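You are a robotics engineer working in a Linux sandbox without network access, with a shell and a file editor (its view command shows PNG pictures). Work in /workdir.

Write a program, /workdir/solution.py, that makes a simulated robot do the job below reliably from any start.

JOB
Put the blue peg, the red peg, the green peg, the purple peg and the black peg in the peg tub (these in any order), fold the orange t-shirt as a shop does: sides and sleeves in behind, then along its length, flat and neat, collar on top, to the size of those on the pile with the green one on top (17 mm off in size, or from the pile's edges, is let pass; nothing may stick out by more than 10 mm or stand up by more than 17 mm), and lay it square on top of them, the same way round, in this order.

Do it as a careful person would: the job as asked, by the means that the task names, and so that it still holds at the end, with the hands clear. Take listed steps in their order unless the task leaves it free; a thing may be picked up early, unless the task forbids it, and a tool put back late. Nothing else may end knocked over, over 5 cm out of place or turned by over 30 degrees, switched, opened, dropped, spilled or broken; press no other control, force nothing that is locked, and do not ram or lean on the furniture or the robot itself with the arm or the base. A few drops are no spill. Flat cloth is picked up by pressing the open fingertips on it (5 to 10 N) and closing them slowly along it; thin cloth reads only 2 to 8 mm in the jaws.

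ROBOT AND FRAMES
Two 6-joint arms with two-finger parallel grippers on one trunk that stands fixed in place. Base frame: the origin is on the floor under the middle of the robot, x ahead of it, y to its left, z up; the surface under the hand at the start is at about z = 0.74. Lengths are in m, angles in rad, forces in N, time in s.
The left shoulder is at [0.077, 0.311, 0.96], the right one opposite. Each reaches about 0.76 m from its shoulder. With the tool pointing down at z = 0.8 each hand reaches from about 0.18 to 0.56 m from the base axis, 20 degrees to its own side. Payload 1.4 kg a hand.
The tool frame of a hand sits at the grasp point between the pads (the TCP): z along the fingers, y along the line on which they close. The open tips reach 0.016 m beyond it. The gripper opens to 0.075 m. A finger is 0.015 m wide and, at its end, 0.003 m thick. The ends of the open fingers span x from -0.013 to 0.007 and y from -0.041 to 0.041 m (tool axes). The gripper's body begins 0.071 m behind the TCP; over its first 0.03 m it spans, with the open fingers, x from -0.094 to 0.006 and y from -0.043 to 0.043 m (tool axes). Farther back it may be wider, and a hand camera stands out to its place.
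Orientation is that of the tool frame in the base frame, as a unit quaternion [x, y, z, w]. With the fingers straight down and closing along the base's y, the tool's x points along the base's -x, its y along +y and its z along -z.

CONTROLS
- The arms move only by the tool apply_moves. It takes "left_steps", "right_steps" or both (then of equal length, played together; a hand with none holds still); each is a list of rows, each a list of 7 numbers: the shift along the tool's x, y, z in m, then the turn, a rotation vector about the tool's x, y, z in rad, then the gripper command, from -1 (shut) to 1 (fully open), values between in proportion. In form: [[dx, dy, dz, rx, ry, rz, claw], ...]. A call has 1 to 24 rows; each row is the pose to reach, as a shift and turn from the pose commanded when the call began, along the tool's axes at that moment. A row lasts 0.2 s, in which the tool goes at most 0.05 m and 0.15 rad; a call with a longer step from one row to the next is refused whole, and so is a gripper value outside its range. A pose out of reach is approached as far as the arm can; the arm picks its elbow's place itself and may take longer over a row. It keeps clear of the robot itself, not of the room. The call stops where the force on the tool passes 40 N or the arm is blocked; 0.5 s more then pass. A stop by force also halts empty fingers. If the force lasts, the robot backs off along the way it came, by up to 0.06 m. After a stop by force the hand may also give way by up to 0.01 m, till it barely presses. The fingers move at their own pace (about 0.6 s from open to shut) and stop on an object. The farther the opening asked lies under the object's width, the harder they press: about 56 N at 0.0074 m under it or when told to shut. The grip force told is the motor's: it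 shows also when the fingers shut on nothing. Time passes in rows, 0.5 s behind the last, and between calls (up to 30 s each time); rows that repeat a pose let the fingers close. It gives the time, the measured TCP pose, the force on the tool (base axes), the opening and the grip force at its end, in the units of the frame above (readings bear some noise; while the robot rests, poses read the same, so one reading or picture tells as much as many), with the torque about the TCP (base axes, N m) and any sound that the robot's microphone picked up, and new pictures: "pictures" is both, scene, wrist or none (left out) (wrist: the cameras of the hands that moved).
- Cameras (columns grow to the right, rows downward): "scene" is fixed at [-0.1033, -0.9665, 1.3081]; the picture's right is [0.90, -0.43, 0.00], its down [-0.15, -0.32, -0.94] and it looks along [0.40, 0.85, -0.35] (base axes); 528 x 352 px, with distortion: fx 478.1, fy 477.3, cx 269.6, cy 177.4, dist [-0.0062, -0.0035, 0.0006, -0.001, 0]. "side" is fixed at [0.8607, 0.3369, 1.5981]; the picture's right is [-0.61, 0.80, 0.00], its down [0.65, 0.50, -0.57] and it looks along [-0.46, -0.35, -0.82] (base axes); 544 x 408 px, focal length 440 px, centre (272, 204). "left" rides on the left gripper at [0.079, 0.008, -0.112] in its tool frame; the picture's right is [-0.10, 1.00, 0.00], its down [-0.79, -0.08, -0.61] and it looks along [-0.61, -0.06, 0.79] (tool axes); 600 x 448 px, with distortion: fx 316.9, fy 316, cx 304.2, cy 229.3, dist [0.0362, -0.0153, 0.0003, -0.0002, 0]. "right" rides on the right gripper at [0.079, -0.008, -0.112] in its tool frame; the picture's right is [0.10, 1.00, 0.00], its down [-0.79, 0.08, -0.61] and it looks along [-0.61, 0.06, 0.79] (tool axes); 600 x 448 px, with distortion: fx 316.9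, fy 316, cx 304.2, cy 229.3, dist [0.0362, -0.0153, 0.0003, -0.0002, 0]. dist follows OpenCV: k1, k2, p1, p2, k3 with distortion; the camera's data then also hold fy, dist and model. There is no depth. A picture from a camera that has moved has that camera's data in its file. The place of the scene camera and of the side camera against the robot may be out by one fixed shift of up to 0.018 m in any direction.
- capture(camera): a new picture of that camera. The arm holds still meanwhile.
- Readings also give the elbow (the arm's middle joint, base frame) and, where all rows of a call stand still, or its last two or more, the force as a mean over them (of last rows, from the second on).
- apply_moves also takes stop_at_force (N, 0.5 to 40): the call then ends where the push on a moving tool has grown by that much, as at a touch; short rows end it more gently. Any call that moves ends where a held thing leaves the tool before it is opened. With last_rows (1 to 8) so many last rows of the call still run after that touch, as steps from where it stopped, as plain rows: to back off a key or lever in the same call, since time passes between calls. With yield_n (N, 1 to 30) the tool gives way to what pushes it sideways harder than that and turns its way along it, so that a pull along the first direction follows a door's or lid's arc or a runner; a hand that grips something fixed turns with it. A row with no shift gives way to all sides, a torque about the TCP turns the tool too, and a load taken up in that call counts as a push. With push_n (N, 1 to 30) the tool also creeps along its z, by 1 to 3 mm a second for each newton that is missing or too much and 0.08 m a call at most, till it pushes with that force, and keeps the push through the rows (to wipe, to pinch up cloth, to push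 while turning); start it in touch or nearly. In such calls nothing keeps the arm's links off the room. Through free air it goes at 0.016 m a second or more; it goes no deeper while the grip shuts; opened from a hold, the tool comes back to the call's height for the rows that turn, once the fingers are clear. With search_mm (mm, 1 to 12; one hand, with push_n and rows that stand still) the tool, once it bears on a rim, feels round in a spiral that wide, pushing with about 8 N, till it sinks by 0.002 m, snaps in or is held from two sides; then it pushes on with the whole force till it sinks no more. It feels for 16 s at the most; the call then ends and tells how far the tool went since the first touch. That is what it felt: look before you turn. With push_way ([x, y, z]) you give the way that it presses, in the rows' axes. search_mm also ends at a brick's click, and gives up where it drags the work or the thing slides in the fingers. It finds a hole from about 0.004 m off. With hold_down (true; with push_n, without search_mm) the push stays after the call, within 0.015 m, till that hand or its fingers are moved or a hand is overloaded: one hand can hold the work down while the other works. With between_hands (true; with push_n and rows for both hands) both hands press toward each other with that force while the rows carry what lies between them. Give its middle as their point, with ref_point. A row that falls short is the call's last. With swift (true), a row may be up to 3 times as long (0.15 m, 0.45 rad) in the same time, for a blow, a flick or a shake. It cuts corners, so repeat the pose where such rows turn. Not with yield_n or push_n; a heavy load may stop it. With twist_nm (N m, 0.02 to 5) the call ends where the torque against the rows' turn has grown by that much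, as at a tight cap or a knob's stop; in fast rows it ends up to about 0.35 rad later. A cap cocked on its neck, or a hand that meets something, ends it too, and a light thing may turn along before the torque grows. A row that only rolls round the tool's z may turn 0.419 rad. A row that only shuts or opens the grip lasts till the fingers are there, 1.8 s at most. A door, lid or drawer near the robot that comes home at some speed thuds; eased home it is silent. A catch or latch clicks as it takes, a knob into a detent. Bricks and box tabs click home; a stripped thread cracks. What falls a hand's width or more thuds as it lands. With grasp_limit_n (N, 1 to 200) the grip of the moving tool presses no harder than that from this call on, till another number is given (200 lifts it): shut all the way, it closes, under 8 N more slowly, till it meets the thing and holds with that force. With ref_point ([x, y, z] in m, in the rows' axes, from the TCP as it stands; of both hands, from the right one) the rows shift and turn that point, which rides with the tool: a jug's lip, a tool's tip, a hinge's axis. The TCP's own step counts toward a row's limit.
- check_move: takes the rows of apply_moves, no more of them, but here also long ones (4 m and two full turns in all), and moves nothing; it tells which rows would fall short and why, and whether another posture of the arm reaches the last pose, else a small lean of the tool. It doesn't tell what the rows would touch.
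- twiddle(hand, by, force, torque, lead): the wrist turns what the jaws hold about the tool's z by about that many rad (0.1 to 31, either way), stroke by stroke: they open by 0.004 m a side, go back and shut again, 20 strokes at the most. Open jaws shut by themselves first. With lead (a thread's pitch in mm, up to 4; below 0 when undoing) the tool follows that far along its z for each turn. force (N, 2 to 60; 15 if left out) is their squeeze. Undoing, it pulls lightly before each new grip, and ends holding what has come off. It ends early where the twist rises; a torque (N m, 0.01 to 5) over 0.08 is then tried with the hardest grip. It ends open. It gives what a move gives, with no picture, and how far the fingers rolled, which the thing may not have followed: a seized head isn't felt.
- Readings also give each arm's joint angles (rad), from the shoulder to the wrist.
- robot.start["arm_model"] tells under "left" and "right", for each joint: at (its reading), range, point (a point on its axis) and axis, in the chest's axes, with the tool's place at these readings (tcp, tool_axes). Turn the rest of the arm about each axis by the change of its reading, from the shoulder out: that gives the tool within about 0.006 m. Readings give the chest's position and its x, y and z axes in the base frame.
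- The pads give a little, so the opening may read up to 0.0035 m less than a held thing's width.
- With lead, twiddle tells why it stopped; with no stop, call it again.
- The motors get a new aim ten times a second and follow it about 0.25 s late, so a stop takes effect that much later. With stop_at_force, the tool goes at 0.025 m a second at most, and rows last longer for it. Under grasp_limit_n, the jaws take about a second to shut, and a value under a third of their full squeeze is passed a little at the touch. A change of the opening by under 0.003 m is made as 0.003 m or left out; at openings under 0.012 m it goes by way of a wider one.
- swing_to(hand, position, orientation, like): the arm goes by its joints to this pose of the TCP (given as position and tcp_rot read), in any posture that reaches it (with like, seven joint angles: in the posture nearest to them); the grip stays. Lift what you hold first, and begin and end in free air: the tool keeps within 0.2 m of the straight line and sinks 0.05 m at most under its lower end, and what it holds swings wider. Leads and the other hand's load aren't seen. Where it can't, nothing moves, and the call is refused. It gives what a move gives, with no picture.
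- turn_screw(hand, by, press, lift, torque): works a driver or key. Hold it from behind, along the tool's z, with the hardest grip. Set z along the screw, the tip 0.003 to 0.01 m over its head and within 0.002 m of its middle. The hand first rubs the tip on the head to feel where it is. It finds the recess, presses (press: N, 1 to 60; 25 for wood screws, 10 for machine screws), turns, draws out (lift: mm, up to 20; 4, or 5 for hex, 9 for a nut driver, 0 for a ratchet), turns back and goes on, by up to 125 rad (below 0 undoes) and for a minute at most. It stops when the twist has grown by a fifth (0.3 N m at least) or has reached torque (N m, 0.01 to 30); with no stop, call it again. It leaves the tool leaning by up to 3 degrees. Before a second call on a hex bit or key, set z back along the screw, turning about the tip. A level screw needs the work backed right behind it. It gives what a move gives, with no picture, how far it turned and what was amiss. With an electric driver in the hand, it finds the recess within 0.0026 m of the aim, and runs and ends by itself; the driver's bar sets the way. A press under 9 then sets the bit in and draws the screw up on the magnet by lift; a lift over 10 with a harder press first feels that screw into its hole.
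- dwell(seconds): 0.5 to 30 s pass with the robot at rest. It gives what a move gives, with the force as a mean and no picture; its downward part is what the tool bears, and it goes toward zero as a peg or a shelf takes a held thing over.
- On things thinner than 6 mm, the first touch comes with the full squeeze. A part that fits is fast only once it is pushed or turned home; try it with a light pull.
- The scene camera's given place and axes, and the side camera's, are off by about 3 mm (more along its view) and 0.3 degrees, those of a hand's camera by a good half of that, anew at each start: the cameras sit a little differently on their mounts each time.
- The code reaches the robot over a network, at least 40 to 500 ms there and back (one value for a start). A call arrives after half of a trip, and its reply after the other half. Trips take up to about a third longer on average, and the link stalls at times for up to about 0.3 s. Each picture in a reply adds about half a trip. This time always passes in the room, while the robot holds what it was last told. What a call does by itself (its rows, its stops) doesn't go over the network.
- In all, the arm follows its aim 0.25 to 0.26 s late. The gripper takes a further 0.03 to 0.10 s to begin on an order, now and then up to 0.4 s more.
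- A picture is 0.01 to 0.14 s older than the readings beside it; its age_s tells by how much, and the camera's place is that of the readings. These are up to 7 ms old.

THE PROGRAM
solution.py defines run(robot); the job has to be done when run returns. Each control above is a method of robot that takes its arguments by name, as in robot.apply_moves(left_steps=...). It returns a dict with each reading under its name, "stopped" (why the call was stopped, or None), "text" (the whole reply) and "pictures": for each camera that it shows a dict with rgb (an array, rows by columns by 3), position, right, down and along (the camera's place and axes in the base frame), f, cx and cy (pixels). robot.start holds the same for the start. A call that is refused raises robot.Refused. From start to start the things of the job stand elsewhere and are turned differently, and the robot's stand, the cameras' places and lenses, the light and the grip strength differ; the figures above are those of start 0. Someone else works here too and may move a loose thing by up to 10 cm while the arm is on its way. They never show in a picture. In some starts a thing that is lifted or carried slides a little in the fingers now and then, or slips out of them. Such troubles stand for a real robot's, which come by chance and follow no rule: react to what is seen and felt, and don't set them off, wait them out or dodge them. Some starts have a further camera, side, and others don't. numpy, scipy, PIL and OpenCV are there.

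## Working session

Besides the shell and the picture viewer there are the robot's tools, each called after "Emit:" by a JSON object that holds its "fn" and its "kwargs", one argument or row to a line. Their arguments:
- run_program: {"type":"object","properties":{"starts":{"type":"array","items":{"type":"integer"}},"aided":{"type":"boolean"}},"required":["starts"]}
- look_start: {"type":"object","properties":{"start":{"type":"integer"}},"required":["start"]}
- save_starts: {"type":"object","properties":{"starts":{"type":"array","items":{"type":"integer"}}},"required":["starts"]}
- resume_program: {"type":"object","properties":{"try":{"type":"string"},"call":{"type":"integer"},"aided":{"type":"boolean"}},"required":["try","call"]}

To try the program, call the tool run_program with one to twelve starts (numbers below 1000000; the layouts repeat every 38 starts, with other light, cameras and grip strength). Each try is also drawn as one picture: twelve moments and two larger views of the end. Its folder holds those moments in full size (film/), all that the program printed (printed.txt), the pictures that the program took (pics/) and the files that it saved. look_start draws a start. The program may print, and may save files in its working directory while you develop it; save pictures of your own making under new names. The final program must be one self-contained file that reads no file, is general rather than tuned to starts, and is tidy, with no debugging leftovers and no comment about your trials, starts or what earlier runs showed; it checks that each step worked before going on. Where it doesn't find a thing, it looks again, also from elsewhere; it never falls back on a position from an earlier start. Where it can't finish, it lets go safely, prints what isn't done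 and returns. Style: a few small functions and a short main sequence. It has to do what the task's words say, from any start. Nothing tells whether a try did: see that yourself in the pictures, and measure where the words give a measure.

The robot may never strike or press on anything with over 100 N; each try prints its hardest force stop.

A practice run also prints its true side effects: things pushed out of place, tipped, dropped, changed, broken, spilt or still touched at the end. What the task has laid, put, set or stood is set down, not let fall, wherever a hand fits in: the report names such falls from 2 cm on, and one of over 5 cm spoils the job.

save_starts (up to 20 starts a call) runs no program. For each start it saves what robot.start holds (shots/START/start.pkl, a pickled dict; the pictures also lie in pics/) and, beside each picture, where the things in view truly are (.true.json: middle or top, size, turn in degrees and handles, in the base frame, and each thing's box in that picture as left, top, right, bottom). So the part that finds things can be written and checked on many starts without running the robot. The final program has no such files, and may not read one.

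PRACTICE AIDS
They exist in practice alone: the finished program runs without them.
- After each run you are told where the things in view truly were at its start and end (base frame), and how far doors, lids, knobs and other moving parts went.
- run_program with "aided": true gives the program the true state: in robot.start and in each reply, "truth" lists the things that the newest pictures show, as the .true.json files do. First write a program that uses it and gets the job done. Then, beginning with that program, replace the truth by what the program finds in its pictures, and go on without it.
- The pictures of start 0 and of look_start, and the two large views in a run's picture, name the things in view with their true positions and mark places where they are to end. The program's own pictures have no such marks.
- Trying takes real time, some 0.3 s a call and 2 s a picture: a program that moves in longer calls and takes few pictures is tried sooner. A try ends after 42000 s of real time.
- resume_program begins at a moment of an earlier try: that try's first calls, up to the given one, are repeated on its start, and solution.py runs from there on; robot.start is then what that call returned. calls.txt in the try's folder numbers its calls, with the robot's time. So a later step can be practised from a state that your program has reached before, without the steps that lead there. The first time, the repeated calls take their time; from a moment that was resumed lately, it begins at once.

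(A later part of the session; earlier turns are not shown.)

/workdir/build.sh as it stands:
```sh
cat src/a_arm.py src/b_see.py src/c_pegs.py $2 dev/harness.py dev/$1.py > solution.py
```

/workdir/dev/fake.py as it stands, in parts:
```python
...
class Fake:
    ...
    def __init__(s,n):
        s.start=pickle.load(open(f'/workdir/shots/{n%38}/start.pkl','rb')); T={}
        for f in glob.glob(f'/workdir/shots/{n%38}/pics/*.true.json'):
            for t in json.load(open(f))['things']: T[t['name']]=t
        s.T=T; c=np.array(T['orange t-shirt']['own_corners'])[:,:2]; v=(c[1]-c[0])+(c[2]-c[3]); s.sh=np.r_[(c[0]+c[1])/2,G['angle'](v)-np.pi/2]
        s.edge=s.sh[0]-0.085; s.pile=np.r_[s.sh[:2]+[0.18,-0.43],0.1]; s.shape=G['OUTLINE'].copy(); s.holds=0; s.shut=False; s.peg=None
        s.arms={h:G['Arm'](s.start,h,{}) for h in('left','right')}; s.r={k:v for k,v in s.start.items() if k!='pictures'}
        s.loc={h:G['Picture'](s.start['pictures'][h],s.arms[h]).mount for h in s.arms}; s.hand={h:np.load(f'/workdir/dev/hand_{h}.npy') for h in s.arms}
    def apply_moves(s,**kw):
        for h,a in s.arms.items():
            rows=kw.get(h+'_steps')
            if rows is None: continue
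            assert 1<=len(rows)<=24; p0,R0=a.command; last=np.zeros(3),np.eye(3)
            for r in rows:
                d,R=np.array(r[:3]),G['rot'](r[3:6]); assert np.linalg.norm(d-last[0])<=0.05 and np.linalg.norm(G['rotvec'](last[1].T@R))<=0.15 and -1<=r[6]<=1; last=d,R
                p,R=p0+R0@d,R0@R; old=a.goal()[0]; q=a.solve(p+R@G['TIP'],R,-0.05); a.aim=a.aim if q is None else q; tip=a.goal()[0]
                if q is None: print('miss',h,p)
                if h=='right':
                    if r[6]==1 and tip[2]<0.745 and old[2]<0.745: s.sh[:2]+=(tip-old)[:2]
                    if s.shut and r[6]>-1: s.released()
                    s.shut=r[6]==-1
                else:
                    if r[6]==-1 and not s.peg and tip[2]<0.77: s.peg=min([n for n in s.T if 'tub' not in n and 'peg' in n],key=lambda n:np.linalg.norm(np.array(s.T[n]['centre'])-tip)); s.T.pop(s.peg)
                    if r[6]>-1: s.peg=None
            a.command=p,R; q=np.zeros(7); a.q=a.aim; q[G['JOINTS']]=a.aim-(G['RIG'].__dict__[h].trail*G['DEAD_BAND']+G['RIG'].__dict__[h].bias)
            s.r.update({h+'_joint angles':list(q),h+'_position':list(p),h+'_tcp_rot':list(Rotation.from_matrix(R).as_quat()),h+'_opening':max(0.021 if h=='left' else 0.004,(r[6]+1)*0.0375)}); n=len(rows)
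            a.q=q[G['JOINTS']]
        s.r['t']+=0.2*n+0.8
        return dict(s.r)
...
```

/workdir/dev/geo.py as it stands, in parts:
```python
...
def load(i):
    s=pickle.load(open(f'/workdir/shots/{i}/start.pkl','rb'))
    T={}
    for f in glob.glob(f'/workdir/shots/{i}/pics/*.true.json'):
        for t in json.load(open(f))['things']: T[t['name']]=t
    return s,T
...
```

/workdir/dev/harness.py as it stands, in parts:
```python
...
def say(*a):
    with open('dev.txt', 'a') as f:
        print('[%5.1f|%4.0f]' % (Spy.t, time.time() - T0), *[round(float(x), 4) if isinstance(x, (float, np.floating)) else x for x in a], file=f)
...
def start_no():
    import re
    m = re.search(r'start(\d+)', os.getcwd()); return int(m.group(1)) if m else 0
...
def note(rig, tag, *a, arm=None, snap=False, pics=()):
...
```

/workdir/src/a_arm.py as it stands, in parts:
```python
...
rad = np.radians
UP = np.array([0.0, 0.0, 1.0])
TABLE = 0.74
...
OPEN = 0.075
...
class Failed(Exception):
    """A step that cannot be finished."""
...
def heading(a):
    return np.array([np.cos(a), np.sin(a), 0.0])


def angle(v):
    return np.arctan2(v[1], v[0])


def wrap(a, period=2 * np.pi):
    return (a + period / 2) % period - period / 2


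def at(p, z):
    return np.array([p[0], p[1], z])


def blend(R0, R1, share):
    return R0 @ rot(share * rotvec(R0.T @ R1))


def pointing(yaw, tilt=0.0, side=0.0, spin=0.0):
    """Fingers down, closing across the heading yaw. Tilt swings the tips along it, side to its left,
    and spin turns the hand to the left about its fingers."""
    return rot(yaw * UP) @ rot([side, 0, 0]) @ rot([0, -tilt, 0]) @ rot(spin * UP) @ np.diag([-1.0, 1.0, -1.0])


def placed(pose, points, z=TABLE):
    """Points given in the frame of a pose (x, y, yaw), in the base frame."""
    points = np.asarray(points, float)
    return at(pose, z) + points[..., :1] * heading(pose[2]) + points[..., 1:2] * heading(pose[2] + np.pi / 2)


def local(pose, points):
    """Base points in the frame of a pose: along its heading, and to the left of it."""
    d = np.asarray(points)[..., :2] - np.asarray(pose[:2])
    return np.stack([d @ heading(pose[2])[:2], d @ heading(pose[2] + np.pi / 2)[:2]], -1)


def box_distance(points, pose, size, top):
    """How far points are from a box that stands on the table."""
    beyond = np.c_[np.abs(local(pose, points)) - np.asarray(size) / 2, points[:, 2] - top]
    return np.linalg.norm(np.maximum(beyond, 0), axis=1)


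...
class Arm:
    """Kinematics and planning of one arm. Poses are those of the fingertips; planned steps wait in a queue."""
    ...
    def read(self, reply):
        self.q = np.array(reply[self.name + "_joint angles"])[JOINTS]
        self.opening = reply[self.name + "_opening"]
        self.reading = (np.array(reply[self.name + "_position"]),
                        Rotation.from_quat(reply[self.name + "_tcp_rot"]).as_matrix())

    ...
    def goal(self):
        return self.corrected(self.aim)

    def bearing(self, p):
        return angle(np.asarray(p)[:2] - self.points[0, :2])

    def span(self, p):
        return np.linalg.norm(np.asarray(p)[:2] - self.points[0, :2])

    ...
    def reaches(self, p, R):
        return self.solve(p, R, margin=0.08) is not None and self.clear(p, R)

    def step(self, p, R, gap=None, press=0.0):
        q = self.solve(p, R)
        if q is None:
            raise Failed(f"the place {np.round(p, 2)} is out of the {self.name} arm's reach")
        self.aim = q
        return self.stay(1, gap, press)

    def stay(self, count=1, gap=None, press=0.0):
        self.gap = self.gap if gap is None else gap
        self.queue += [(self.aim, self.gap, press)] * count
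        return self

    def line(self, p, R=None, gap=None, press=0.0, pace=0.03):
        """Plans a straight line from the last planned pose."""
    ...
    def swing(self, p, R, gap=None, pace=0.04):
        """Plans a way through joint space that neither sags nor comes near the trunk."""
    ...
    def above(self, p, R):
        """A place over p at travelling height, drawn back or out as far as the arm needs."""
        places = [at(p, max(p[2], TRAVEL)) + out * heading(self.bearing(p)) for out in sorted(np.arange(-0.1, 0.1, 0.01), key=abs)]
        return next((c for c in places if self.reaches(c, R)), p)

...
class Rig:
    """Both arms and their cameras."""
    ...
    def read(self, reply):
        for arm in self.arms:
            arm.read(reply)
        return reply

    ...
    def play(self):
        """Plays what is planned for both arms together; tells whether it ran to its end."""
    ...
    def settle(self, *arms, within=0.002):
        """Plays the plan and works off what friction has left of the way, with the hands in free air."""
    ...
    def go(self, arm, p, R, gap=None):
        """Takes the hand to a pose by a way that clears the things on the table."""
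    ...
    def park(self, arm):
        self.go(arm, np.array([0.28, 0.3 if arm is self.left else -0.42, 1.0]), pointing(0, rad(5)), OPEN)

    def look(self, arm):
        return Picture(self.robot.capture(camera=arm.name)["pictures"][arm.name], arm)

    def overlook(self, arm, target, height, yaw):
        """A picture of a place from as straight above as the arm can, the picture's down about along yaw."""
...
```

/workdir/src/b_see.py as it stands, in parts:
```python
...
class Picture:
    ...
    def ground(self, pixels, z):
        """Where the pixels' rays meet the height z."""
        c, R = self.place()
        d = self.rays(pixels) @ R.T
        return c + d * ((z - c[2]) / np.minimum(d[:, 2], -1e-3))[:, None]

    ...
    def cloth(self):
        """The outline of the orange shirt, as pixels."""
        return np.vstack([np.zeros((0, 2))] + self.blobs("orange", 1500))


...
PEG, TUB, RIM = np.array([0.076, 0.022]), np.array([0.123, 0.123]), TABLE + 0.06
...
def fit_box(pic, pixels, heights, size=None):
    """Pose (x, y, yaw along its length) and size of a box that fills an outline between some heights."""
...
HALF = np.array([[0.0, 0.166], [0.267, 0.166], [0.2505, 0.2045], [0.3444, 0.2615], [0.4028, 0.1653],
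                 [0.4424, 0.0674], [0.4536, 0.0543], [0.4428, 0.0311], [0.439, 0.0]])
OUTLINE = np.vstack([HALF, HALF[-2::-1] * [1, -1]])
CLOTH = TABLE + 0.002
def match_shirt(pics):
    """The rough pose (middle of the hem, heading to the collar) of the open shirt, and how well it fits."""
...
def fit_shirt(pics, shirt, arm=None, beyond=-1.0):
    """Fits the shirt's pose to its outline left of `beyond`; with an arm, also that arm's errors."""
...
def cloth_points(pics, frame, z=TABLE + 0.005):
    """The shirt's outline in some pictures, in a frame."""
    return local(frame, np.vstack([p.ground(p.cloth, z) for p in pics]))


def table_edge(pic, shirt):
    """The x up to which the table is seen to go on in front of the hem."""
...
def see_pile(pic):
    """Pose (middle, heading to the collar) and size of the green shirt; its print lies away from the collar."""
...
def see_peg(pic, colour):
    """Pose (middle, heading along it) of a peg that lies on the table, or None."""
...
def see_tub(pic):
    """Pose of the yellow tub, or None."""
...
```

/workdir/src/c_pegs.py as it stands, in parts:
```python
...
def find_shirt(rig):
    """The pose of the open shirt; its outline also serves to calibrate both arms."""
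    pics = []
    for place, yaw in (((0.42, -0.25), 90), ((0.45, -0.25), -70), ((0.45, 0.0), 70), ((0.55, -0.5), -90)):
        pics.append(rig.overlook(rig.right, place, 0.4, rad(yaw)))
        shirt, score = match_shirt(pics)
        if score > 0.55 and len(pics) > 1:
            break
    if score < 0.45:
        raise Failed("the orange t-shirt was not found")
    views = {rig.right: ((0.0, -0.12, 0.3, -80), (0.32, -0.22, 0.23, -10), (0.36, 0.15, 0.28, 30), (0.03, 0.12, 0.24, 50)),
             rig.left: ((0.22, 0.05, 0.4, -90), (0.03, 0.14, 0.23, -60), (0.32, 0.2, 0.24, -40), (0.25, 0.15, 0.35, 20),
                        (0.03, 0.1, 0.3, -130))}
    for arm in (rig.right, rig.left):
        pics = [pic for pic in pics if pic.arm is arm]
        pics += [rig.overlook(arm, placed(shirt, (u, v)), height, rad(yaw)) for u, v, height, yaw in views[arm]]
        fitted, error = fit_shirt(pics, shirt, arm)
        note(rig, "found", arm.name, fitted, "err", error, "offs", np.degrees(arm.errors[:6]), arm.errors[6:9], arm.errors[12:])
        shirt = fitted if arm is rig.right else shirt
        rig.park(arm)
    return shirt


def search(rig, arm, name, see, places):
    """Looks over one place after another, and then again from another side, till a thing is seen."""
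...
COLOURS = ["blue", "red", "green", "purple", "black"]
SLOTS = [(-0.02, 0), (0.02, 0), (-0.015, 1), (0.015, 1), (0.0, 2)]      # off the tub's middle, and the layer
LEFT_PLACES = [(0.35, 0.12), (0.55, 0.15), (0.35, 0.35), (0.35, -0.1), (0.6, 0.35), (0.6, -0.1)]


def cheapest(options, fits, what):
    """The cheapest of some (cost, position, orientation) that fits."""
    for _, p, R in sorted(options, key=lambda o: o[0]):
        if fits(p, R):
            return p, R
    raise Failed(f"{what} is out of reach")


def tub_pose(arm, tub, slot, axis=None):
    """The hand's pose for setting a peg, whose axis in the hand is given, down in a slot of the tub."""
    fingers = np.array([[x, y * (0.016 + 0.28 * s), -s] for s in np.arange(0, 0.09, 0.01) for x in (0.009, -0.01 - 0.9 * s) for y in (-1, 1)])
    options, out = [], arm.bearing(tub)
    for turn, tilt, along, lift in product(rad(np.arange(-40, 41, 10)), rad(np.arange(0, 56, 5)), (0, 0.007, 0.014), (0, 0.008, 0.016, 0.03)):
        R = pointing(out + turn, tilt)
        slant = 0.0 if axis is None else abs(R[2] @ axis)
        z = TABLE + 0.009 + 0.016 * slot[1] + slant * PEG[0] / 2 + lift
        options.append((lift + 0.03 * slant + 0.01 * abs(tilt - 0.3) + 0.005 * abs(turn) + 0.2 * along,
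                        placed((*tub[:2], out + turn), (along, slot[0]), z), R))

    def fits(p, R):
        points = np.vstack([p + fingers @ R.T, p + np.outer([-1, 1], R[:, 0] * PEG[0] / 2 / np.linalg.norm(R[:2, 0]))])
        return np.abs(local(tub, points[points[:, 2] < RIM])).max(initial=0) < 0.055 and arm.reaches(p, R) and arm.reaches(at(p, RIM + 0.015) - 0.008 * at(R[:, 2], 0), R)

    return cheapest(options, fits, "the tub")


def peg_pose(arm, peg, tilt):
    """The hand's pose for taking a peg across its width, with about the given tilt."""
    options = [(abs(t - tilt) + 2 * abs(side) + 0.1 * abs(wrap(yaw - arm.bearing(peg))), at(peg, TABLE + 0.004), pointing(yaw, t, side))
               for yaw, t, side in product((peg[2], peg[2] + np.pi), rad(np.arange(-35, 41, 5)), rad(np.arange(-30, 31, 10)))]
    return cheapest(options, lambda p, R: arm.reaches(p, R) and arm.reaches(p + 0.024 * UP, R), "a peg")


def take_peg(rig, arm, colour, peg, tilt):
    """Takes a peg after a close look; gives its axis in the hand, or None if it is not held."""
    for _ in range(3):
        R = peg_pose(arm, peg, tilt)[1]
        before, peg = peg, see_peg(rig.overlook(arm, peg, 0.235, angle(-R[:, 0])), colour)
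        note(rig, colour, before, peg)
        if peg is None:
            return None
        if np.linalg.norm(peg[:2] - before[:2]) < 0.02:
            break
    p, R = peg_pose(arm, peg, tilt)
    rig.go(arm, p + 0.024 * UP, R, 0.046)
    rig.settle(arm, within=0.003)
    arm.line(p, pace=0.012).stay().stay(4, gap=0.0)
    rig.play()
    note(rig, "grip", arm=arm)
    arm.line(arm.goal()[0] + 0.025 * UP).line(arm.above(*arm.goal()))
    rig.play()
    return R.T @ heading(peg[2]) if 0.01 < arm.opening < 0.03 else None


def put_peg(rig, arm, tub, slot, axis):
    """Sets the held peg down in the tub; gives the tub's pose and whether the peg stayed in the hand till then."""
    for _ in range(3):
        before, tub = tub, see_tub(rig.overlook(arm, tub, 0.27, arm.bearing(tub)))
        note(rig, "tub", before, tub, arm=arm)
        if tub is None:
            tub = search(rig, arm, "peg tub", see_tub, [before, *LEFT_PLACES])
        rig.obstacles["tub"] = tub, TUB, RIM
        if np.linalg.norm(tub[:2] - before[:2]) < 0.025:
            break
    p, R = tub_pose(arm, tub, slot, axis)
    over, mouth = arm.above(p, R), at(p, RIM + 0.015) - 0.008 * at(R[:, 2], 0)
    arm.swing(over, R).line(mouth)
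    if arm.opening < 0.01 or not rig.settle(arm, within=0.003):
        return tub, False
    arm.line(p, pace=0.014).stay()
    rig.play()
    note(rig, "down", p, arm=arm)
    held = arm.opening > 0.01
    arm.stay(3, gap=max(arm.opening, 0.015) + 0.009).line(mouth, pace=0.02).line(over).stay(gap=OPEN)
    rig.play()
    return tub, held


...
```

```bash
cd /workdir; cp src/c_cloth.py dev/src_007/c_cloth_last.py; python3 - <<'E'
s=open('src/c_pegs.py').read()
s=s.replace('''        raise Failed("the orange t-shirt was not found")
''','''        raise Failed("the orange t-shirt was not found")
    rig.obstacles["beyond the table"] = (0.5, shirt[1] + 1.22, 0), (2.0, 1.0), 2.0
''')
s=s.replace('''LEFT_PLACES = [(0.35, 0.12), (0.55, 0.15), (0.35, 0.35), (0.35, -0.1), (0.6, 0.35), (0.6, -0.1)]
''','''LEFT = [(0.08, 0.35), (0.3, 0.36), (0.08, 0.5), (0.08, 0.15), (0.33, 0.52), (0.33, 0.15)]     # places to search, from the hem
''')
a=s.index('def tub_pose'); b=s.index('def peg_pose')
s=s[:a]+'''def mouth(p, R):
    """The place over the tub's rim from which the hand goes down to p."""
    return at(p, RIM + 0.02) - 0.008 * at(R[:, 2], 0)


def tub_pose(arm, tub, slot, axis=None):
    """The hand's pose for setting a peg, whose axis in the hand is given, down in a slot of the tub."""
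    fingers = np.array([[x, y * (0.016 + 0.28 * s), -s] for s in np.arange(0, 0.09, 0.01) for x in (0.009, -0.01 - 0.9 * s) for y in (-1, 1)])
    options, out = [], arm.bearing(tub)
    for turn, tilt in product(rad(np.arange(-40, 41, 10)), rad(np.arange(0, 56, 5))):
        R = pointing(out + turn, tilt)
        slant = 0.0 if axis is None else abs(R[2] @ axis)
        ends = np.outer([-1, 1], R[:, 0] * PEG[0] / 2 / np.linalg.norm(R[:2, 0]))
        for along, share, lift in product((0, 0.007, 0.014), (1, 0.7), (0, 0.008, 0.016, 0.03)):
            p = placed((*tub[:2], out + turn), (along, share * slot[0]), TABLE + 0.009 + 0.015 * slot[1] + slant * PEG[0] / 2 + lift)
            low = p + fingers @ R.T
            room = 0.058 - np.abs(local(tub, np.vstack([low[low[:, 2] < RIM], p + ends, mouth(p, R) + ends]))).max()
            if room > 0.003:
                options.append((lift + 0.03 * slant + 0.01 * abs(tilt - 0.3) + 0.005 * abs(turn) + 0.02 * (1 - share)
                                + 3 * max(0.013 - room, 0), p, R))
    return cheapest(options, lambda p, R: arm.reaches(p, R) and arm.reaches(mouth(p, R), R), "the tub")


'''+s[b:]
s=s.replace('at(peg, TABLE + 0.004), pointing(yaw, t, side))','at(peg, TABLE + 0.005 + 0.004 * abs(t)), pointing(yaw, t, side))')
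s=s.replace('''    arm.line(p, pace=0.012).stay().stay(4, gap=0.0)''','''    arm.line(p, pace=0.008).stay().stay(4, gap=0.0)''')
a=s.index('def put_peg')
s=s[:a]+'''def see_tub_again(rig, arm, tub, places):
    """The tub's pose from close by."""
    for _ in range(3):
        before, tub = tub, see_tub(rig.overlook(arm, tub, 0.27, arm.bearing(tub)))
        note(rig, "tub", before, tub, arm=arm)
        if tub is None:
            tub = search(rig, arm, "peg tub", see_tub, [before, *places])
        rig.obstacles["tub"] = tub, TUB, RIM
        if np.linalg.norm(tub[:2] - before[:2]) < 0.025:
            break
    return tub


def put_peg(rig, arm, slot, axis, places):
    """Sets the held peg down in the tub; tells whether it stayed in the hand till then."""
    for attempt in range(3):
        tub = see_tub_again(rig, arm, rig.obstacles["tub"][0], places)
        p, R = tub_pose(arm, tub, (slot[0] / (1 + attempt), slot[1]), axis)
        if arm.opening < 0.01:
            return False
        arm.swing(arm.above(p, R), R).line(mouth(p, R))
        if rig.settle(arm, within=0.003):
            arm.line(p, pace=0.012).stay()
            rig.play()
        note(rig, "down", p, arm=arm)
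        held, inside = arm.opening > 0.01, np.linalg.norm(arm.pose()[0] - p) < 0.022 + 0.008 * attempt
        if inside:
            arm.stay(3, gap=max(arm.opening, 0.015) + 0.009)
        arm.line(mouth(p, R), R, pace=0.02).line(arm.above(p, R))
        rig.play()
        if inside:
            return held
    raise Failed("a peg could not be lowered into the tub")


def clear_pegs(rig, shirt):
    """Puts every peg that lies on the table in the tub."""
    arm, places = rig.left, placed(shirt, LEFT)
    rig.obstacles["tub"] = search(rig, arm, "peg tub", see_tub, places[1:]), TUB, RIM
    left, known, tries = set(COLOURS), {}, dict.fromkeys(COLOURS, 0)

    def see_pegs(pic):
        seen = {colour: see_peg(pic, colour) for colour in COLOURS}
        known.update({c: peg for c, peg in seen.items() if peg is not None and np.abs(local(rig.obstacles["tub"][0], peg)).max() > 0.065})
        return known or None

    while left:
        if not known:
            search(rig, arm, " and the ".join(f"{colour} peg" for colour in left), see_pegs, places)
        left |= set(known)
        tub, slot = rig.obstacles["tub"][0], SLOTS[-len(left)]
        colour = min(known, key=lambda c: (tries[c], np.linalg.norm(known[c][:2] - tub[:2])))
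        tries[colour] += 1
        if tries[colour] > 5:
            raise Failed(f"not in the tub: {', '.join(left)}")
        axis = take_peg(rig, arm, colour, known.pop(colour), np.arccos(-tub_pose(arm, tub, slot)[1][2, 2]) / tries[colour])
        if axis is not None and put_peg(rig, arm, slot, axis, places):
            left.remove(colour)
        arm.gap = OPEN
        if not left:
            see_pegs(rig.overlook(arm, tub, 0.4, -np.pi / 2))
            left = set(known)
    rig.park(arm)
'''
open('src/c_pegs.py','w').write(s)
E
cat > src/c_cloth.py <<'E'


# ---------------------------------------------------------------- handling cloth

P = dict(gap=0.028, out=0.004, dip=4, press=4.0, lay=15, hem_c=0.010, tip_c=0.006, peak=0.7,
         hem_line=0.089, tip_line=0.092, hem_u=0.02, lgap=0.032, lout=0.005, high=0.26, lend=0.42, inset=0.022, ltilt=25,
         cgap=0.055, cout=0.006, cside=35, beyond=0.03, ctilt=0)
PACKET = np.array([0.229, 0.189])
PILE_TOP = TABLE + 0.042


def stance(arm, p, yaw, side=0, tilt=0, least=-25):
    """The hand's orientation nearest to a wanted one (in degrees) with which it reaches a place and the air above it."""
    options = [(abs(t - tilt - 1) + 2 * abs(turn) + 1.5 * abs(lean), t, turn, lean)
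               for t, turn, lean in product(range(least, 56, 5), (0, -12, 12, -25, 25), (0, -10, 10, -20, 20, -35, 35))]
    for _, t, turn, lean in sorted(options):
        R = pointing(yaw + rad(turn), rad(t), rad(side + lean))
        if arm.reaches(p, R) and arm.reaches(p + 0.02 * UP - 0.02 * R[:, 2], R):
            return R
    raise Failed(f"the place {np.round(p[:2], 2)} is out of reach")


def hover(rig, arm, p, R):
    """A picture from just above a place that the hand is going to touch."""
    rig.go(arm, p + 0.03 * UP - 0.03 * R[:, 2], R, OPEN)
    return rig.look(arm)


def outermost(pic, guess, outward, within, z=CLOTH):
    """The point of the shirt's outline near a guess that lies farthest out."""
    points = pic.ground(pic.cloth, z)
    points = points[np.linalg.norm(points[:, :2] - guess[:2], axis=1) < within]
    if len(points) < 10:
        raise Failed("the shirt's edge is not where it should be")
    return points[np.argsort(points @ outward)[-3:]].mean(0)


def touch(rig, hands, gap, press):
    """Sets the open fingertips of one hand or both down and presses them on."""
    for arm, (p, R) in hands.items():
        if np.linalg.norm(arm.goal()[0] - p) > 0.12:
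            rig.go(arm, p + 0.03 * UP - 0.02 * R[:, 2], R, gap)
    for arm, (p, R) in hands.items():
        arm.line(p + 0.016 * UP, R, gap, pace=0.02)
    rig.settle(*hands)
    for arm, (p, R) in hands.items():
        arm.line(p, pace=0.008).stay(press=press)
    rig.play()
    for arm in hands:
        note(rig, "touch", arm=arm, snap=True)


def pinch(rig, hands, inward, gap, out):
    """Pinches edges up: one fingertip goes on the table beside the edge, and closes on the other, which holds the cloth."""
    across = {arm: at(R[:, 1], 0) * np.sign(R[:, 1] @ inward) for arm, (_, R) in hands.items()}
    inner = {arm: at(edge, TABLE + 0.001) + (gap - out) * across[arm] for arm, (edge, _) in hands.items()}
    touch(rig, {arm: (inner[arm] - gap / 2 * across[arm], hands[arm][1]) for arm in hands}, gap, P["press"])
    for i, width in enumerate([*np.linspace(gap, 0.013, int((gap - 0.013) / 0.007) + 2)[1:], 0, 0, 0]):
        for arm in hands:
            arm.step(inner[arm] - max(width / 2, 0.002) * across[arm], hands[arm][1], width, P["press"] * (1 - 0.1 * (i % 2)))
    rig.play()
    for arm in hands:
        note(rig, "shut", arm=arm, snap=True)
    return holding(*hands)


def holding(*arms):
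    return all(0.001 < arm.opening < 0.015 for arm in arms)


def let_go(rig, arms, onward, gap=0.02, sweep=0.025):
    """Opens the fingers and strokes what they held flat."""
    for arm in arms:
        p = arm.goal()[0]
        arm.line(p + 0.004 * onward, gap=gap).line(p + 0.008 * onward).line(p + sweep * onward + 0.006 * UP, pace=0.01)
        arm.line(p + (sweep + 0.005) * onward + 0.04 * UP)
    rig.play()


def slide(rig, p, yaw, shift):
    """Presses the open fingertips on the cloth and slides it over the table."""
    arm = rig.right
    R = stance(arm, max(p, p + shift, key=arm.span), yaw)
    touch(rig, {arm: (p, R)}, OPEN, 3.0)
    arm.line(p + shift, press=3.0, pace=0.012).stay(press=2.5).line(p + shift + 0.03 * UP)
    rig.play()


# ---------------------------------------------------------------- the shirt

def find_pile(rig, places):
    """The pose of the pile's top shirt."""
    pile = search(rig, rig.right, "pile with the green t-shirt", see_pile, places)[0]
    pile = (see_pile(rig.overlook(rig.right, pile, 0.4, pile[2] - np.pi / 2)) or [pile])[0]
    rig.obstacles["pile"] = pile, PACKET, PILE_TOP
    note(rig, "pile", pile)
    return pile


def refit_shirt(rig, shirt, beyond=-1.0):
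    """The shirt's pose from two new pictures."""
    pics = [rig.overlook(rig.right, placed(shirt, (0.22, v)), 0.4, rad(yaw)) for v, yaw in ((0.1, 90), (0.0, -80))]
    fitted = fit_shirt(pics, match_shirt(pics)[0] if beyond < -0.3 else shirt, beyond=beyond)[0]
    note(rig, "refit", fitted, fitted - shirt, pics=pics[:1])
    return fitted


def bring_near(rig, shirt, edge, beyond):
    """Slides the shirt, which lies open left of `beyond`, till its hem and sleeves are within easy reach."""
    rim = np.vstack([np.linspace(a, b, 8) for a, b in zip(OUTLINE, np.roll(OUTLINE, -1, 0))])
    rim = placed(shirt, np.c_[rim[:, 0], np.maximum(rim[:, 1], beyond)])
    tips = placed(shirt, [(0.32, 0.25), (0.32, max(-0.25, beyond))])
    hem = min(rim[:, 0])

    def room(shift):
        return min(box_distance(rim + shift, *rig.obstacles[name]).min() for name in ("pile", "tub") if name in rig.obstacles)

    def cost(shift):
        far = max(rig.right.span(tip + shift) for tip in tips)
        return (max(far, 0.63 if beyond < -0.3 else 0.66) + 0.2 * np.linalg.norm(shift) + 0.01 * shift.any()
                + 3 * max(min(edge + 0.01, hem) - hem - shift[0], 0.245 - hem - shift[0], 0) + 3 * max(min(0.04, room(0)) - room(shift), 0))

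    shift = min((np.array([x, y, 0]) / 100 for x, y in product(range(-12, 10), range(-14, 7))), key=cost)
    note(rig, "pull", shift, "edge", edge, "room", room(0), room(shift), "far", [round(rig.right.span(t + shift), 3) for t in tips])
    if not shift.any():
        return shirt
    lead = np.clip(local((0, 0, shirt[2]), 0.15 * shift / np.linalg.norm(shift)), (-1, beyond + 0.13), 1)
    slide(rig, placed(shirt, lead + (0.2, 0), CLOTH), shirt[2], shift)
    return refit_shirt(rig, shirt + shift, beyond + 0.05)


def fold_corner(rig, shirt, side, corner, guess, outward, shift, line, slack, height):
    """Lays a corner of the shirt over a fold line that runs along it."""
    arm = rig.right
    inward = -side * heading(shirt[2] + np.pi / 2)
    seen = placed(shirt, np.multiply(guess, [1, side]), CLOTH)
    for attempt in range(3):
        pic = hover(rig, arm, seen, stance(arm, seen + 0.015 * inward, shirt[2], -side * P["dip"]))
        seen = outermost(pic, seen, heading(shirt[2] + side * outward), 0.07)
        note(rig, "corner off", local(shirt, seen) - corner * [1, side])
        place = seen + shift * heading(shirt[2])
        R = stance(arm, place + 0.012 * inward, shirt[2], -side * P["dip"])
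        if pinch(rig, {arm: (place, R)}, inward, P["gap"], P["out"]):
            break
    else:
        raise Failed("a corner of the shirt could not be pinched")
    start = arm.goal()[0]
    held = corner[1] + P["out"] - P["gap"]
    end = placed(shirt, (corner[0] + shift, side * (2 * line - held + slack)), TABLE + height)
    R1 = stance(arm, end, shirt[2], side * P["lay"])
    for a in np.linspace(0, np.pi, int(np.linalg.norm(end - start) / 0.015) + 2)[1:]:
        share = 0.3 * (1 - np.cos(a)) + 0.4 * a / np.pi
        arm.line(start + share * (end - start) + P["peak"] * (held - line) * np.sin(a) * UP, blend(R, R1, share))
    done = rig.play() and holding(arm)
    note(rig, "laid", done, arm=arm, snap=True)
    let_go(rig, [arm], inward)
    return done


STATIONS = np.array([0.04, 0.13, 0.22, 0.31, 0.39])


def widths(pics, shirt, side):
    """How far the outline lies from the middle line on one side, at some distances from the hem."""
    points = cloth_points(pics, shirt) * [1, side]
    near = [points[(np.abs(points[:, 0] - u) < 0.025) & (points[:, 1] > 0.03), 1] for u in STATIONS]
    return np.array([np.median(v) if len(v) else np.nan for v in near])


def see_strip(rig, guess):
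    """The pose (middle of the hem, heading to the collar) of the shirt with its sides folded, and its widths."""
    pics = [rig.overlook(rig.right, placed(guess, (0.22, 0)), 0.38, guess[2] + np.pi / 2)]
    a, b = widths(pics, guess, -1), widths(pics, guess, 1)
    ok = np.isfinite(a + b)
    slope, middle = np.polyfit(STATIONS[ok], ((b - a) / 2)[ok], 1)
    points = cloth_points(pics, guess)
    hem = np.median(points[(points[:, 0] < 0.04) & (np.abs(points[:, 1]) < 0.06), 0])
    note(rig, "strip", a, b, "hem", hem, pics=pics)
    return np.r_[placed(guess, (hem, middle))[:2], guess[2] + slope], a + b


def fold_sides(rig, shirt, edge):
    for side, beyond in ((-1, -1.0), (1, -0.09)):
        shirt = bring_near(rig, refit_shirt(rig, shirt, beyond + 0.05), edge, beyond)
        fold_corner(rig, shirt, side, HALF[0], HALF[0], rad(135), P["hem_u"], P["hem_line"], P["hem_c"], 0.012)
        fold_corner(rig, shirt, side, HALF[3], (0.315, 0.245), rad(76), -0.003, P["tip_line"], P["tip_c"], 0.012 if side < 0 else 0.02)
    return see_strip(rig, shirt)


def fold_length(rig, strip, width, edge):
    """Lifts the hem with both hands, which draws the shirt nearer, and lays it on the shoulders."""
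    reach = max(edge + 0.03, 0.28) + 0.2
    shift = min((np.array([0, y, 0]) for y in np.arange(0, 0.2, 0.01)),
                key=lambda w: max(rig.left.span((reach, strip[1] + w[1] + 0.07)), 0.64) + 0.1 * w[1])
    note(rig, "left by", shift)
    if shift[1] > 0.015:
        slide(rig, placed(strip, (0.19, 0), CLOTH), strip[2] + np.pi / 2, shift)
        strip, width = see_strip(rig, strip + shift)
    ahead, sides = heading(strip[2]), {rig.left: 1, rig.right: -1}
    half = np.nan_to_num(width[0], nan=0.185) / 2 - P["inset"]

    def facing(arm, p, lean):
        return stance(arm, p, strip[2] - sides[arm] * np.pi / 2, sides[arm] * lean, P["ltilt"], P["ltilt"])

    for attempt in range(3):
        hands = {}
        for arm, side in sides.items():
            guess = placed(strip, (0, side * half), CLOTH)
            R = facing(arm, guess + 0.012 * ahead, P["dip"])
            seen = outermost(hover(rig, arm, guess + 0.012 * ahead, R), guess, -ahead, 0.025)
            hands[arm] = placed(strip, (local(strip, seen)[0], side * half)), R
            note(rig, "hem seen", arm.name, local(strip, seen))
        if pinch(rig, hands, ahead, P["lgap"], P["lout"]):
            break
    else:
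        raise Failed("the hem could not be pinched")
    starts = {arm: arm.goal()[0] for arm in sides}

    def carry(*ways):
        for (u0, z0, lean0), (u1, z1, lean1) in zip(ways, ways[1:]):
            for s in np.linspace(0, 1, int(np.hypot(u1 - u0, z1 - z0) / 0.02) + 2)[1:]:
                for arm in sides:
                    p = starts[arm] + (u0 + s * (u1 - u0)) * ahead + (z0 + s * (z1 - z0)) * UP
                    arm.step(p, facing(arm, p, lean0 + s * (lean1 - lean0)))
        return rig.play() and holding(*sides)

    high = P["high"]
    done = carry((0, 0, 4), (0.02, 0.1, 10), (0.0, high, 15))
    for arm in sides:
        note(rig, "up", done, arm=arm, snap=True)
    done = carry((0.0, high, 15), (0.03, 0.17, 5), (0.1, 0.13, 0), (0.15, 0.07, -10))
    pics = [rig.look(arm) for arm in sides]
    points = cloth_points(pics, strip)
    collar = np.sort(points[np.abs(points[:, 1]) < 0.08, 0])[-3]
    note(rig, "collar", done, collar, "slid", 0.4536 - collar, pics=pics)
    end = collar - (0.4536 - P["lend"]) - 2 * (P["lgap"] - P["lout"]) + 0.005
    done = carry((0.15, 0.07, -10), (end - 0.02, 0.04, -15), (end, 0.025, -15))
    for arm in sides:
        note(rig, "laid", done, arm=arm, snap=True)
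    let_go(rig, sides, ahead)
    rig.park(rig.left)
    return see_packet(rig, np.r_[placed(strip, (collar - 0.115, 0))[:2], strip[2]], TABLE)


def see_packet(rig, guess, z):
    pic = rig.overlook(rig.right, guess, 0.36, guess[2] + (np.pi / 2 if z == TABLE else -np.pi / 2))
    pose, size, error = fit_box(pic, pic.cloth[::2], z + np.array([0.004, 0.014]))
    pose[2] = guess[2] + wrap(pose[2] - guess[2], np.pi)
    note(rig, "packet", pose, size, error, pics=[pic])
    return pose, size


def lay_on_pile(rig, packet, size, pile):
    """Lifts the folded shirt by a corner of its fold and lays it over onto the pile along its diagonal."""
    arm = rig.right
    slant, long = np.arctan2(size[1], size[0]), np.hypot(*size)
    inward = heading(packet[2] - slant)
    guess = placed(packet, size * [-0.5, 0.5], CLOTH)
    R = stance(arm, guess + 0.02 * inward, angle(inward) + np.pi / 2, -P["dip"], P["ctilt"])
    seen = outermost(hover(rig, arm, guess + 0.02 * inward, R), guess, -inward, 0.04, TABLE + 0.006)
    note(rig, "corner", seen - guess)
    if not pinch(rig, {arm: (seen, R)}, inward, P["cgap"], P["cout"]):
        raise Failed("the folded shirt could not be pinched")
    start, hang = arm.goal()[0], long - (P["cgap"] - P["cout"]) - (seen - guess) @ inward
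    top = at(start + 0.16 * inward, PILE_TOP + hang + 0.025)
    arm.line(start + 0.03 * UP + 0.005 * inward, pace=0.015).line(top, stance(arm, top, angle(inward) + np.pi / 2, 0, 20), pace=0.02)
    done = rig.play()
    note(rig, "lifted", done, arm=arm, snap=True)
    along = heading(pile[2] + slant)
    end = placed(pile, -size / 2, PILE_TOP + 0.012) + (long - hang) * along
    over = at(end + (hang + P["beyond"] - 0.03) * along, top[2])
    yaw = angle(along) - np.pi / 2
    R0, R1 = stance(arm, over, yaw, 0, 20), stance(arm, end, yaw, P["cside"], P["ctilt"])
    arm.swing(over, R0, pace=0.02).stay(2)
    done = rig.play()
    note(rig, "over", done, arm=arm, snap=True)
    low = at(over, PILE_TOP + hang - 0.02)
    arm.line(low, pace=0.02)
    for share in np.linspace(0, 1, 18)[1:]:
        p = at(low + share * (end - low), end[2] + (low[2] - end[2]) * (1 - share) ** 1.1)
        arm.line(p, stance(arm, p, yaw, share * P["cside"], 20 + share * (P["ctilt"] - 20)))
    done = rig.settle(arm)
    note(rig, "down", done, arm=arm, snap=True)
    let_go(rig, [arm], -along, 0.03, 0.05)
    see_packet(rig, pile, PILE_TOP)
E
cat > dev/x5.py <<'E'

VAR = {0: {}, 1: dict(cgap=0.04), 2: dict(cgap=0.07), 3: dict(cside=15)}
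ORDER = [1, 35, 21, 33, 11, 34, 27, 0, 17, 24, 10, 25]
def experiment(robot):
    k = ORDER.index(start_no() % 38) if start_no() % 38 in ORDER else 0
    P.update(VAR[k % 4]); P['high'] = (0.26, 0.22, 0.29)[k % 3]; say(VAR[k % 4], P['high'])
    rig = Rig(robot)
    rig.park(rig.left)
    shirt = find_shirt(rig)
    try:
        clear_pegs(rig, shirt)
    except Failed as e:
        say('PEGS FAILED', e); rig.park(rig.left)
    say('pegs done', '#%d' % robot.n)
    pile = find_pile(rig, placed(shirt, [(0.17, -0.42), (0.17, -0.55), (0.0, -0.45), (0.33, -0.45)]))
    edge = table_edge(rig.overlook(rig.right, shirt, 0.35, rad(-80)), shirt)
    strip, width = fold_sides(rig, shirt, edge); save(rig, 'strip', strip=strip, width=width, edge=edge, pile=pile)
    packet, size = fold_length(rig, strip, width, edge); save(rig, 'packet', packet=packet, size=size, edge=edge, pile=pile)
    lay_on_pile(rig, packet, size, pile)
E
cat >> dev/harness.py <<'E'
def save(rig, tag, **kw):
    """State for a later resume."""
    arms = {a.name: {k: v for k, v in a.__dict__.items() if k != 'obstacles'} for a in rig.arms}
    pickle.dump((rig.robot.n, arms, rig.obstacles, kw), open(tag + '.pkl', 'wb')); say('saved', tag, 'call', rig.robot.n)
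def restore(robot, run, tag):
    n, arms, obstacles, kw = pickle.load(open('/workdir/runs/%s/%s.pkl' % (run, tag), 'rb'))
    rig = Rig.__new__(Rig); rig.robot, rig.obstacles, rig.arms = robot, obstacles, []
    for name in ('left', 'right'):
        a = Arm.__new__(Arm); a.__dict__.update(arms[name]); a.obstacles = obstacles; rig.arms.append(a)
    rig.left, rig.right = rig.arms; robot.n = n
    robot.last = [r for _, _, r in pickle.load(open('/workdir/runs/%s/log.pkl' % run, 'rb'))[1][:n] if 'left_opening' in r][-1]
    return rig, kw
E
python3 - <<'E'
s=open('/workdir/dev/fake.py').read()
s=s.replace("s.r={k:v for k,v in s.start.items() if k!='pictures'}","s.r={k:v for k,v in s.start.items() if k!='pictures'}; s.r['text']=''; s.r['stopped']=None")
s=s.replace("if r[6]==-1 and not s.peg and tip[2]<0.77:","if r[6]==-1 and not s.peg and tip[2]<0.77 and s.holds<4:")
s=s.replace("max(0.021 if h=='left' else 0.004,","max(0.021 if h=='left' and s.holds<4 else 0.004,")
s=s.replace("                    s.shut=r[6]==-1\n","                    s.shut=r[6]==-1\n                    if s.holds==4 and s.shut and tip[2]>0.93 and not hasattr(s,'slid'): s.slid=1; s.sh[0]-=0.17; s.shape[:,0]=np.maximum(s.shape[:,0],0.22)\n")
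s=s.replace("s.edge=s.sh[0]-0.085;","s.edge=min(s.sh[0]-0.03,0.29);")
open('/workdir/dev/fake.py','w').write(s)
E
sh build.sh x5 src/c_cloth.py; time python3 dev/fake.py 1 17 34 27; for n in 1 17 34 27; do echo == $n; grep -v -E "touch|shut|tub|grip|down \[|blue|red|green|purple|black|laid|corner off" /tmp/fake_start$n/dev.txt | cut -c14-150; done
```

```text
^^^^
  File "solution.py", line 178, in step
    raise Failed(f"the place {np.round(p, 2)} is out of the {self.name} arm's reach")
Failed: the place [ 0.5  -0.12  0.77] is out of the left arm's reach

1 t 320
^^^
  File "solution.py", line 178, in step
    raise Failed(f"the place {np.round(p, 2)} is out of the {self.name} arm's reach")
Failed: the place [ 0.65 -0.4   0.8 ] is out of the right arm's reach

17 t 259
^^^
  File "solution.py", line 178, in step
    raise Failed(f"the place {np.round(p, 2)} is out of the {self.name} arm's reach")
Failed: the place [ 0.66 -0.34  0.8 ] is out of the right arm's reach

34 t 302
^^^
  File "solution.py", line 178, in step
    raise Failed(f"the place {np.round(p, 2)} is out of the {self.name} arm's reach")
Failed: the place [ 0.58 -0.12  0.79] is out of the right arm's reach

27 t 224
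== 1
{} 0.26
#14 found right [ 0.2371 -0.1537  0.0195] err 0.1338 offs [-0.0359  0.0689  0.0152  0.0256 -0.0566  0.0316] [0.0001 0.0003 0.0003] [ 0.  
#25 found left [ 0.2375 -0.1523  0.0198] err 0.1234 offs [ 0.0003  0.0249  0.1815 -0.0708 -0.002  -0.0318] [-0.     -0.0001  0.0003] [-0.
pegs done #91
#95 pile [ 0.416  -0.582   0.0991]
#103 refit [ 0.2371 -0.1534  0.0196] [-0.      0.0003  0.0001]
#103 pull [ 0.02 -0.04  0.  ] edge 0.2141 room 0.0926 0.0679 far [np.float64(0.628), np.float64(0.54)]
#113 refit [ 0.255  -0.1974  0.0194] [-0.0021 -0.004  -0.0002]
#138 refit [ 0.2551 -0.1973  0.0202] [0.0001 0.0001 0.0009]
#138 pull [0. 0. 0.] edge 0.2141 room 0.1375 0.1375 far [np.float64(0.624), np.float64(0.517)]
#160 strip [0.0934 0.0932 0.0933 0.0932 0.0931] [0.0923 0.0924 0.0919 0.0921 0.0918] hem 0.0013
saved strip call 160
#160 left by [0. 0. 0.]
#162 hem seen left [-0.0009  0.0481]
#164 hem seen right [-0.0014 -0.0668]
#177 collar True 0.2802 slid 0.1734

g, sides, ahead)
^^^^^^^^^^^^^^^^
ion.py", line 801, in let_go
p + 0.004 * onward, gap=gap).line(p + 0.008 * onward).line(p + sweep * onward + 0.006 * UP, pace=0.01)
~~~~~~~~~~~~~~~~~~~~~~~~~~~~~~~~~~~~~~~~~~~~~~~~~~~~~~~~~~^^^^^^^^^^^^^^^^^^^^^^^^^^^^^^^^^^^^^^^^^^^^
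ion.py", line 193, in line
(p0 + s * (p - p0), R0 @ rot(s * turn), gap, press)
^^^^^^^^^^^^^^^^^^^^^^^^^^^^^^^^^^^^^^^^^^^^^^^^^^^
ion.py", line 178, in step
led(f"the place {np.round(p, 2)} is out of the {self.name} arm's reach")
lace [ 0.5  -0.12  0.77] is out of the left arm's reach

== 17
{} 0.29
#14 found right [ 0.308  -0.3509  0.0701] err 0.1039 offs [-0.0004  0.112   0.2513 -0.191   0.026   0.0199] [-0.0004  0.      0.0001] [ 0
#26 found left [ 0.3083 -0.3494  0.0721] err 0.1344 offs [ 0.0037  0.0936  0.1838 -0.0732  0.0548  0.0591] [-0.0004 -0.0001 -0.    ] [-0.
pegs done #85
#89 pile [ 0.487  -0.7792  0.0998]
#97 refit [ 0.3082 -0.3507  0.07  ] [ 0.0002  0.0002 -0.0001]
#97 pull [0. 0. 0.] edge 0.285 room 0.043 0.043 far [np.float64(0.593), np.float64(0.647)]
#122 refit [ 0.3082 -0.3507  0.0707] [0.     0.     0.0007]
#122 pull [0. 0. 0.] edge 0.285 room 0.0429 0.0429 far [np.float64(0.593), np.float64(0.586)]
^^^^^^^^^^^^^^^^^^^^^^^^^^^^^^^^^^^^^^^^^^^^^^^^^^^^^^^^^^^^^^^^^^^^^^^^
ion.py", line 882, in fold_corner
g, [arm], inward)
^^^^^^^^^^^^^^^^^
ion.py", line 802, in let_go
p + (sweep + 0.005) * onward + 0.04 * UP)
^^^^^^^^^^^^^^^^^^^^^^^^^^^^^^^^^^^^^^^^^
ion.py", line 193, in line
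(p0 + s * (p - p0), R0 @ rot(s * turn), gap, press)
^^^^^^^^^^^^^^^^^^^^^^^^^^^^^^^^^^^^^^^^^^^^^^^^^^^
ion.py", line 178, in step
led(f"the place {np.round(p, 2)} is out of the {self.name} arm's reach")
lace [ 0.65 -0.4   0.8 ] is out of the right arm's reach

== 34
{'cgap': 0.04} 0.29
#14 found right [ 0.3534 -0.1184 -0.0733] err 0.1225 offs [ 0.0052  0.1673  0.0352 -0.0365 -0.0687  0.0286] [0.0001 0.0001 0.0002] [ 0.  
#26 found left [ 0.3542 -0.1168 -0.0726] err 0.1526 offs [ 0.0016  0.0771  0.2358 -0.1153 -0.0185 -0.0154] [-0.0003 -0.0001  0.0003] [-0.
pegs done #84
#88 pile [ 0.5329 -0.5467  0.1003]
#96 refit [ 0.3535 -0.1179 -0.0729] [0.0002 0.0004 0.0004]
#96 pull [-0.03  0.    0.  ] edge 0.2964 room 0.0542 0.0389 far [np.float64(0.726), np.float64(0.572)]
#106 refit [ 0.3306 -0.1144 -0.0732] [ 0.007   0.0035 -0.0002]
#131 refit [ 0.3307 -0.1142 -0.0722] [0.0001 0.0002 0.001 ]
#131 pull [-0.01 -0.13  0.  ] edge 0.2964 room 0.0731 0.0836 far [np.float64(0.661), np.float64(0.576)]
#141 refit [ 0.322  -0.2415 -0.0723] [ 0.0013  0.0027 -0.0001]
^^^^^^^^^^^^^^^^^^^^^^^^^^^^^^^^^^^^^^^^^^^^^^^^^^^^^^^^^^^^^^^^^^^^^^^^
ion.py", line 882, in fold_corner
g, [arm], inward)
^^^^^^^^^^^^^^^^^
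ion.py", line 802, in let_go
p + (sweep + 0.005) * onward + 0.04 * UP)
^^^^^^^^^^^^^^^^^^^^^^^^^^^^^^^^^^^^^^^^^
ion.py", line 193, in line
(p0 + s * (p - p0), R0 @ rot(s * turn), gap, press)
^^^^^^^^^^^^^^^^^^^^^^^^^^^^^^^^^^^^^^^^^^^^^^^^^^^
ion.py", line 178, in step
led(f"the place {np.round(p, 2)} is out of the {self.name} arm's reach")
lace [ 0.66 -0.34  0.8 ] is out of the right arm's reach

== 27
{'cgap': 0.07} 0.26
#14 found right [ 0.1812 -0.2027  0.0094] err 0.1353 offs [-0.0202  0.0731  0.0006  0.0374 -0.0614  0.0337] [0.     0.0002 0.0004] [ 0.  
#24 found left [ 0.1819 -0.2015  0.0097] err 0.1212 offs [ 0.0007  0.0868  0.231  -0.1752 -0.0221  0.0102] [-0.0004 -0.      0.0003] [-0.
pegs done #91
#95 pile [ 0.3602 -0.631   0.1003]
#103 refit [ 0.181  -0.2023  0.009 ] [-0.0001  0.0004 -0.0004]
#103 pull [0.07 0.   0.  ] edge 0.1582 room 0.0537 0.0563 far [np.float64(0.618), np.float64(0.535)]
#113 refit [ 0.2436 -0.2037  0.009 ] [-0.0075 -0.0015  0.0001]
^^^^^^^^^^^^^^^^^^^^^^^^^^^^^^^^^^^^^^^^^^^^^^^^^^^^^^^^^^^^^^^^^^^^^^^^
ion.py", line 882, in fold_corner
g, [arm], inward)
^^^^^^^^^^^^^^^^^
ion.py", line 802, in let_go
p + (sweep + 0.005) * onward + 0.04 * UP)
^^^^^^^^^^^^^^^^^^^^^^^^^^^^^^^^^^^^^^^^^
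ion.py", line 193, in line
(p0 + s * (p - p0), R0 @ rot(s * turn), gap, press)
^^^^^^^^^^^^^^^^^^^^^^^^^^^^^^^^^^^^^^^^^^^^^^^^^^^
ion.py", line 178, in step
led(f"the place {np.round(p, 2)} is out of the {self.name} arm's reach")
lace [ 0.58 -0.12  0.79] is out of the right arm's reach

real	0m23.672s
user	0m27.205s
sys	0m0.286s
```

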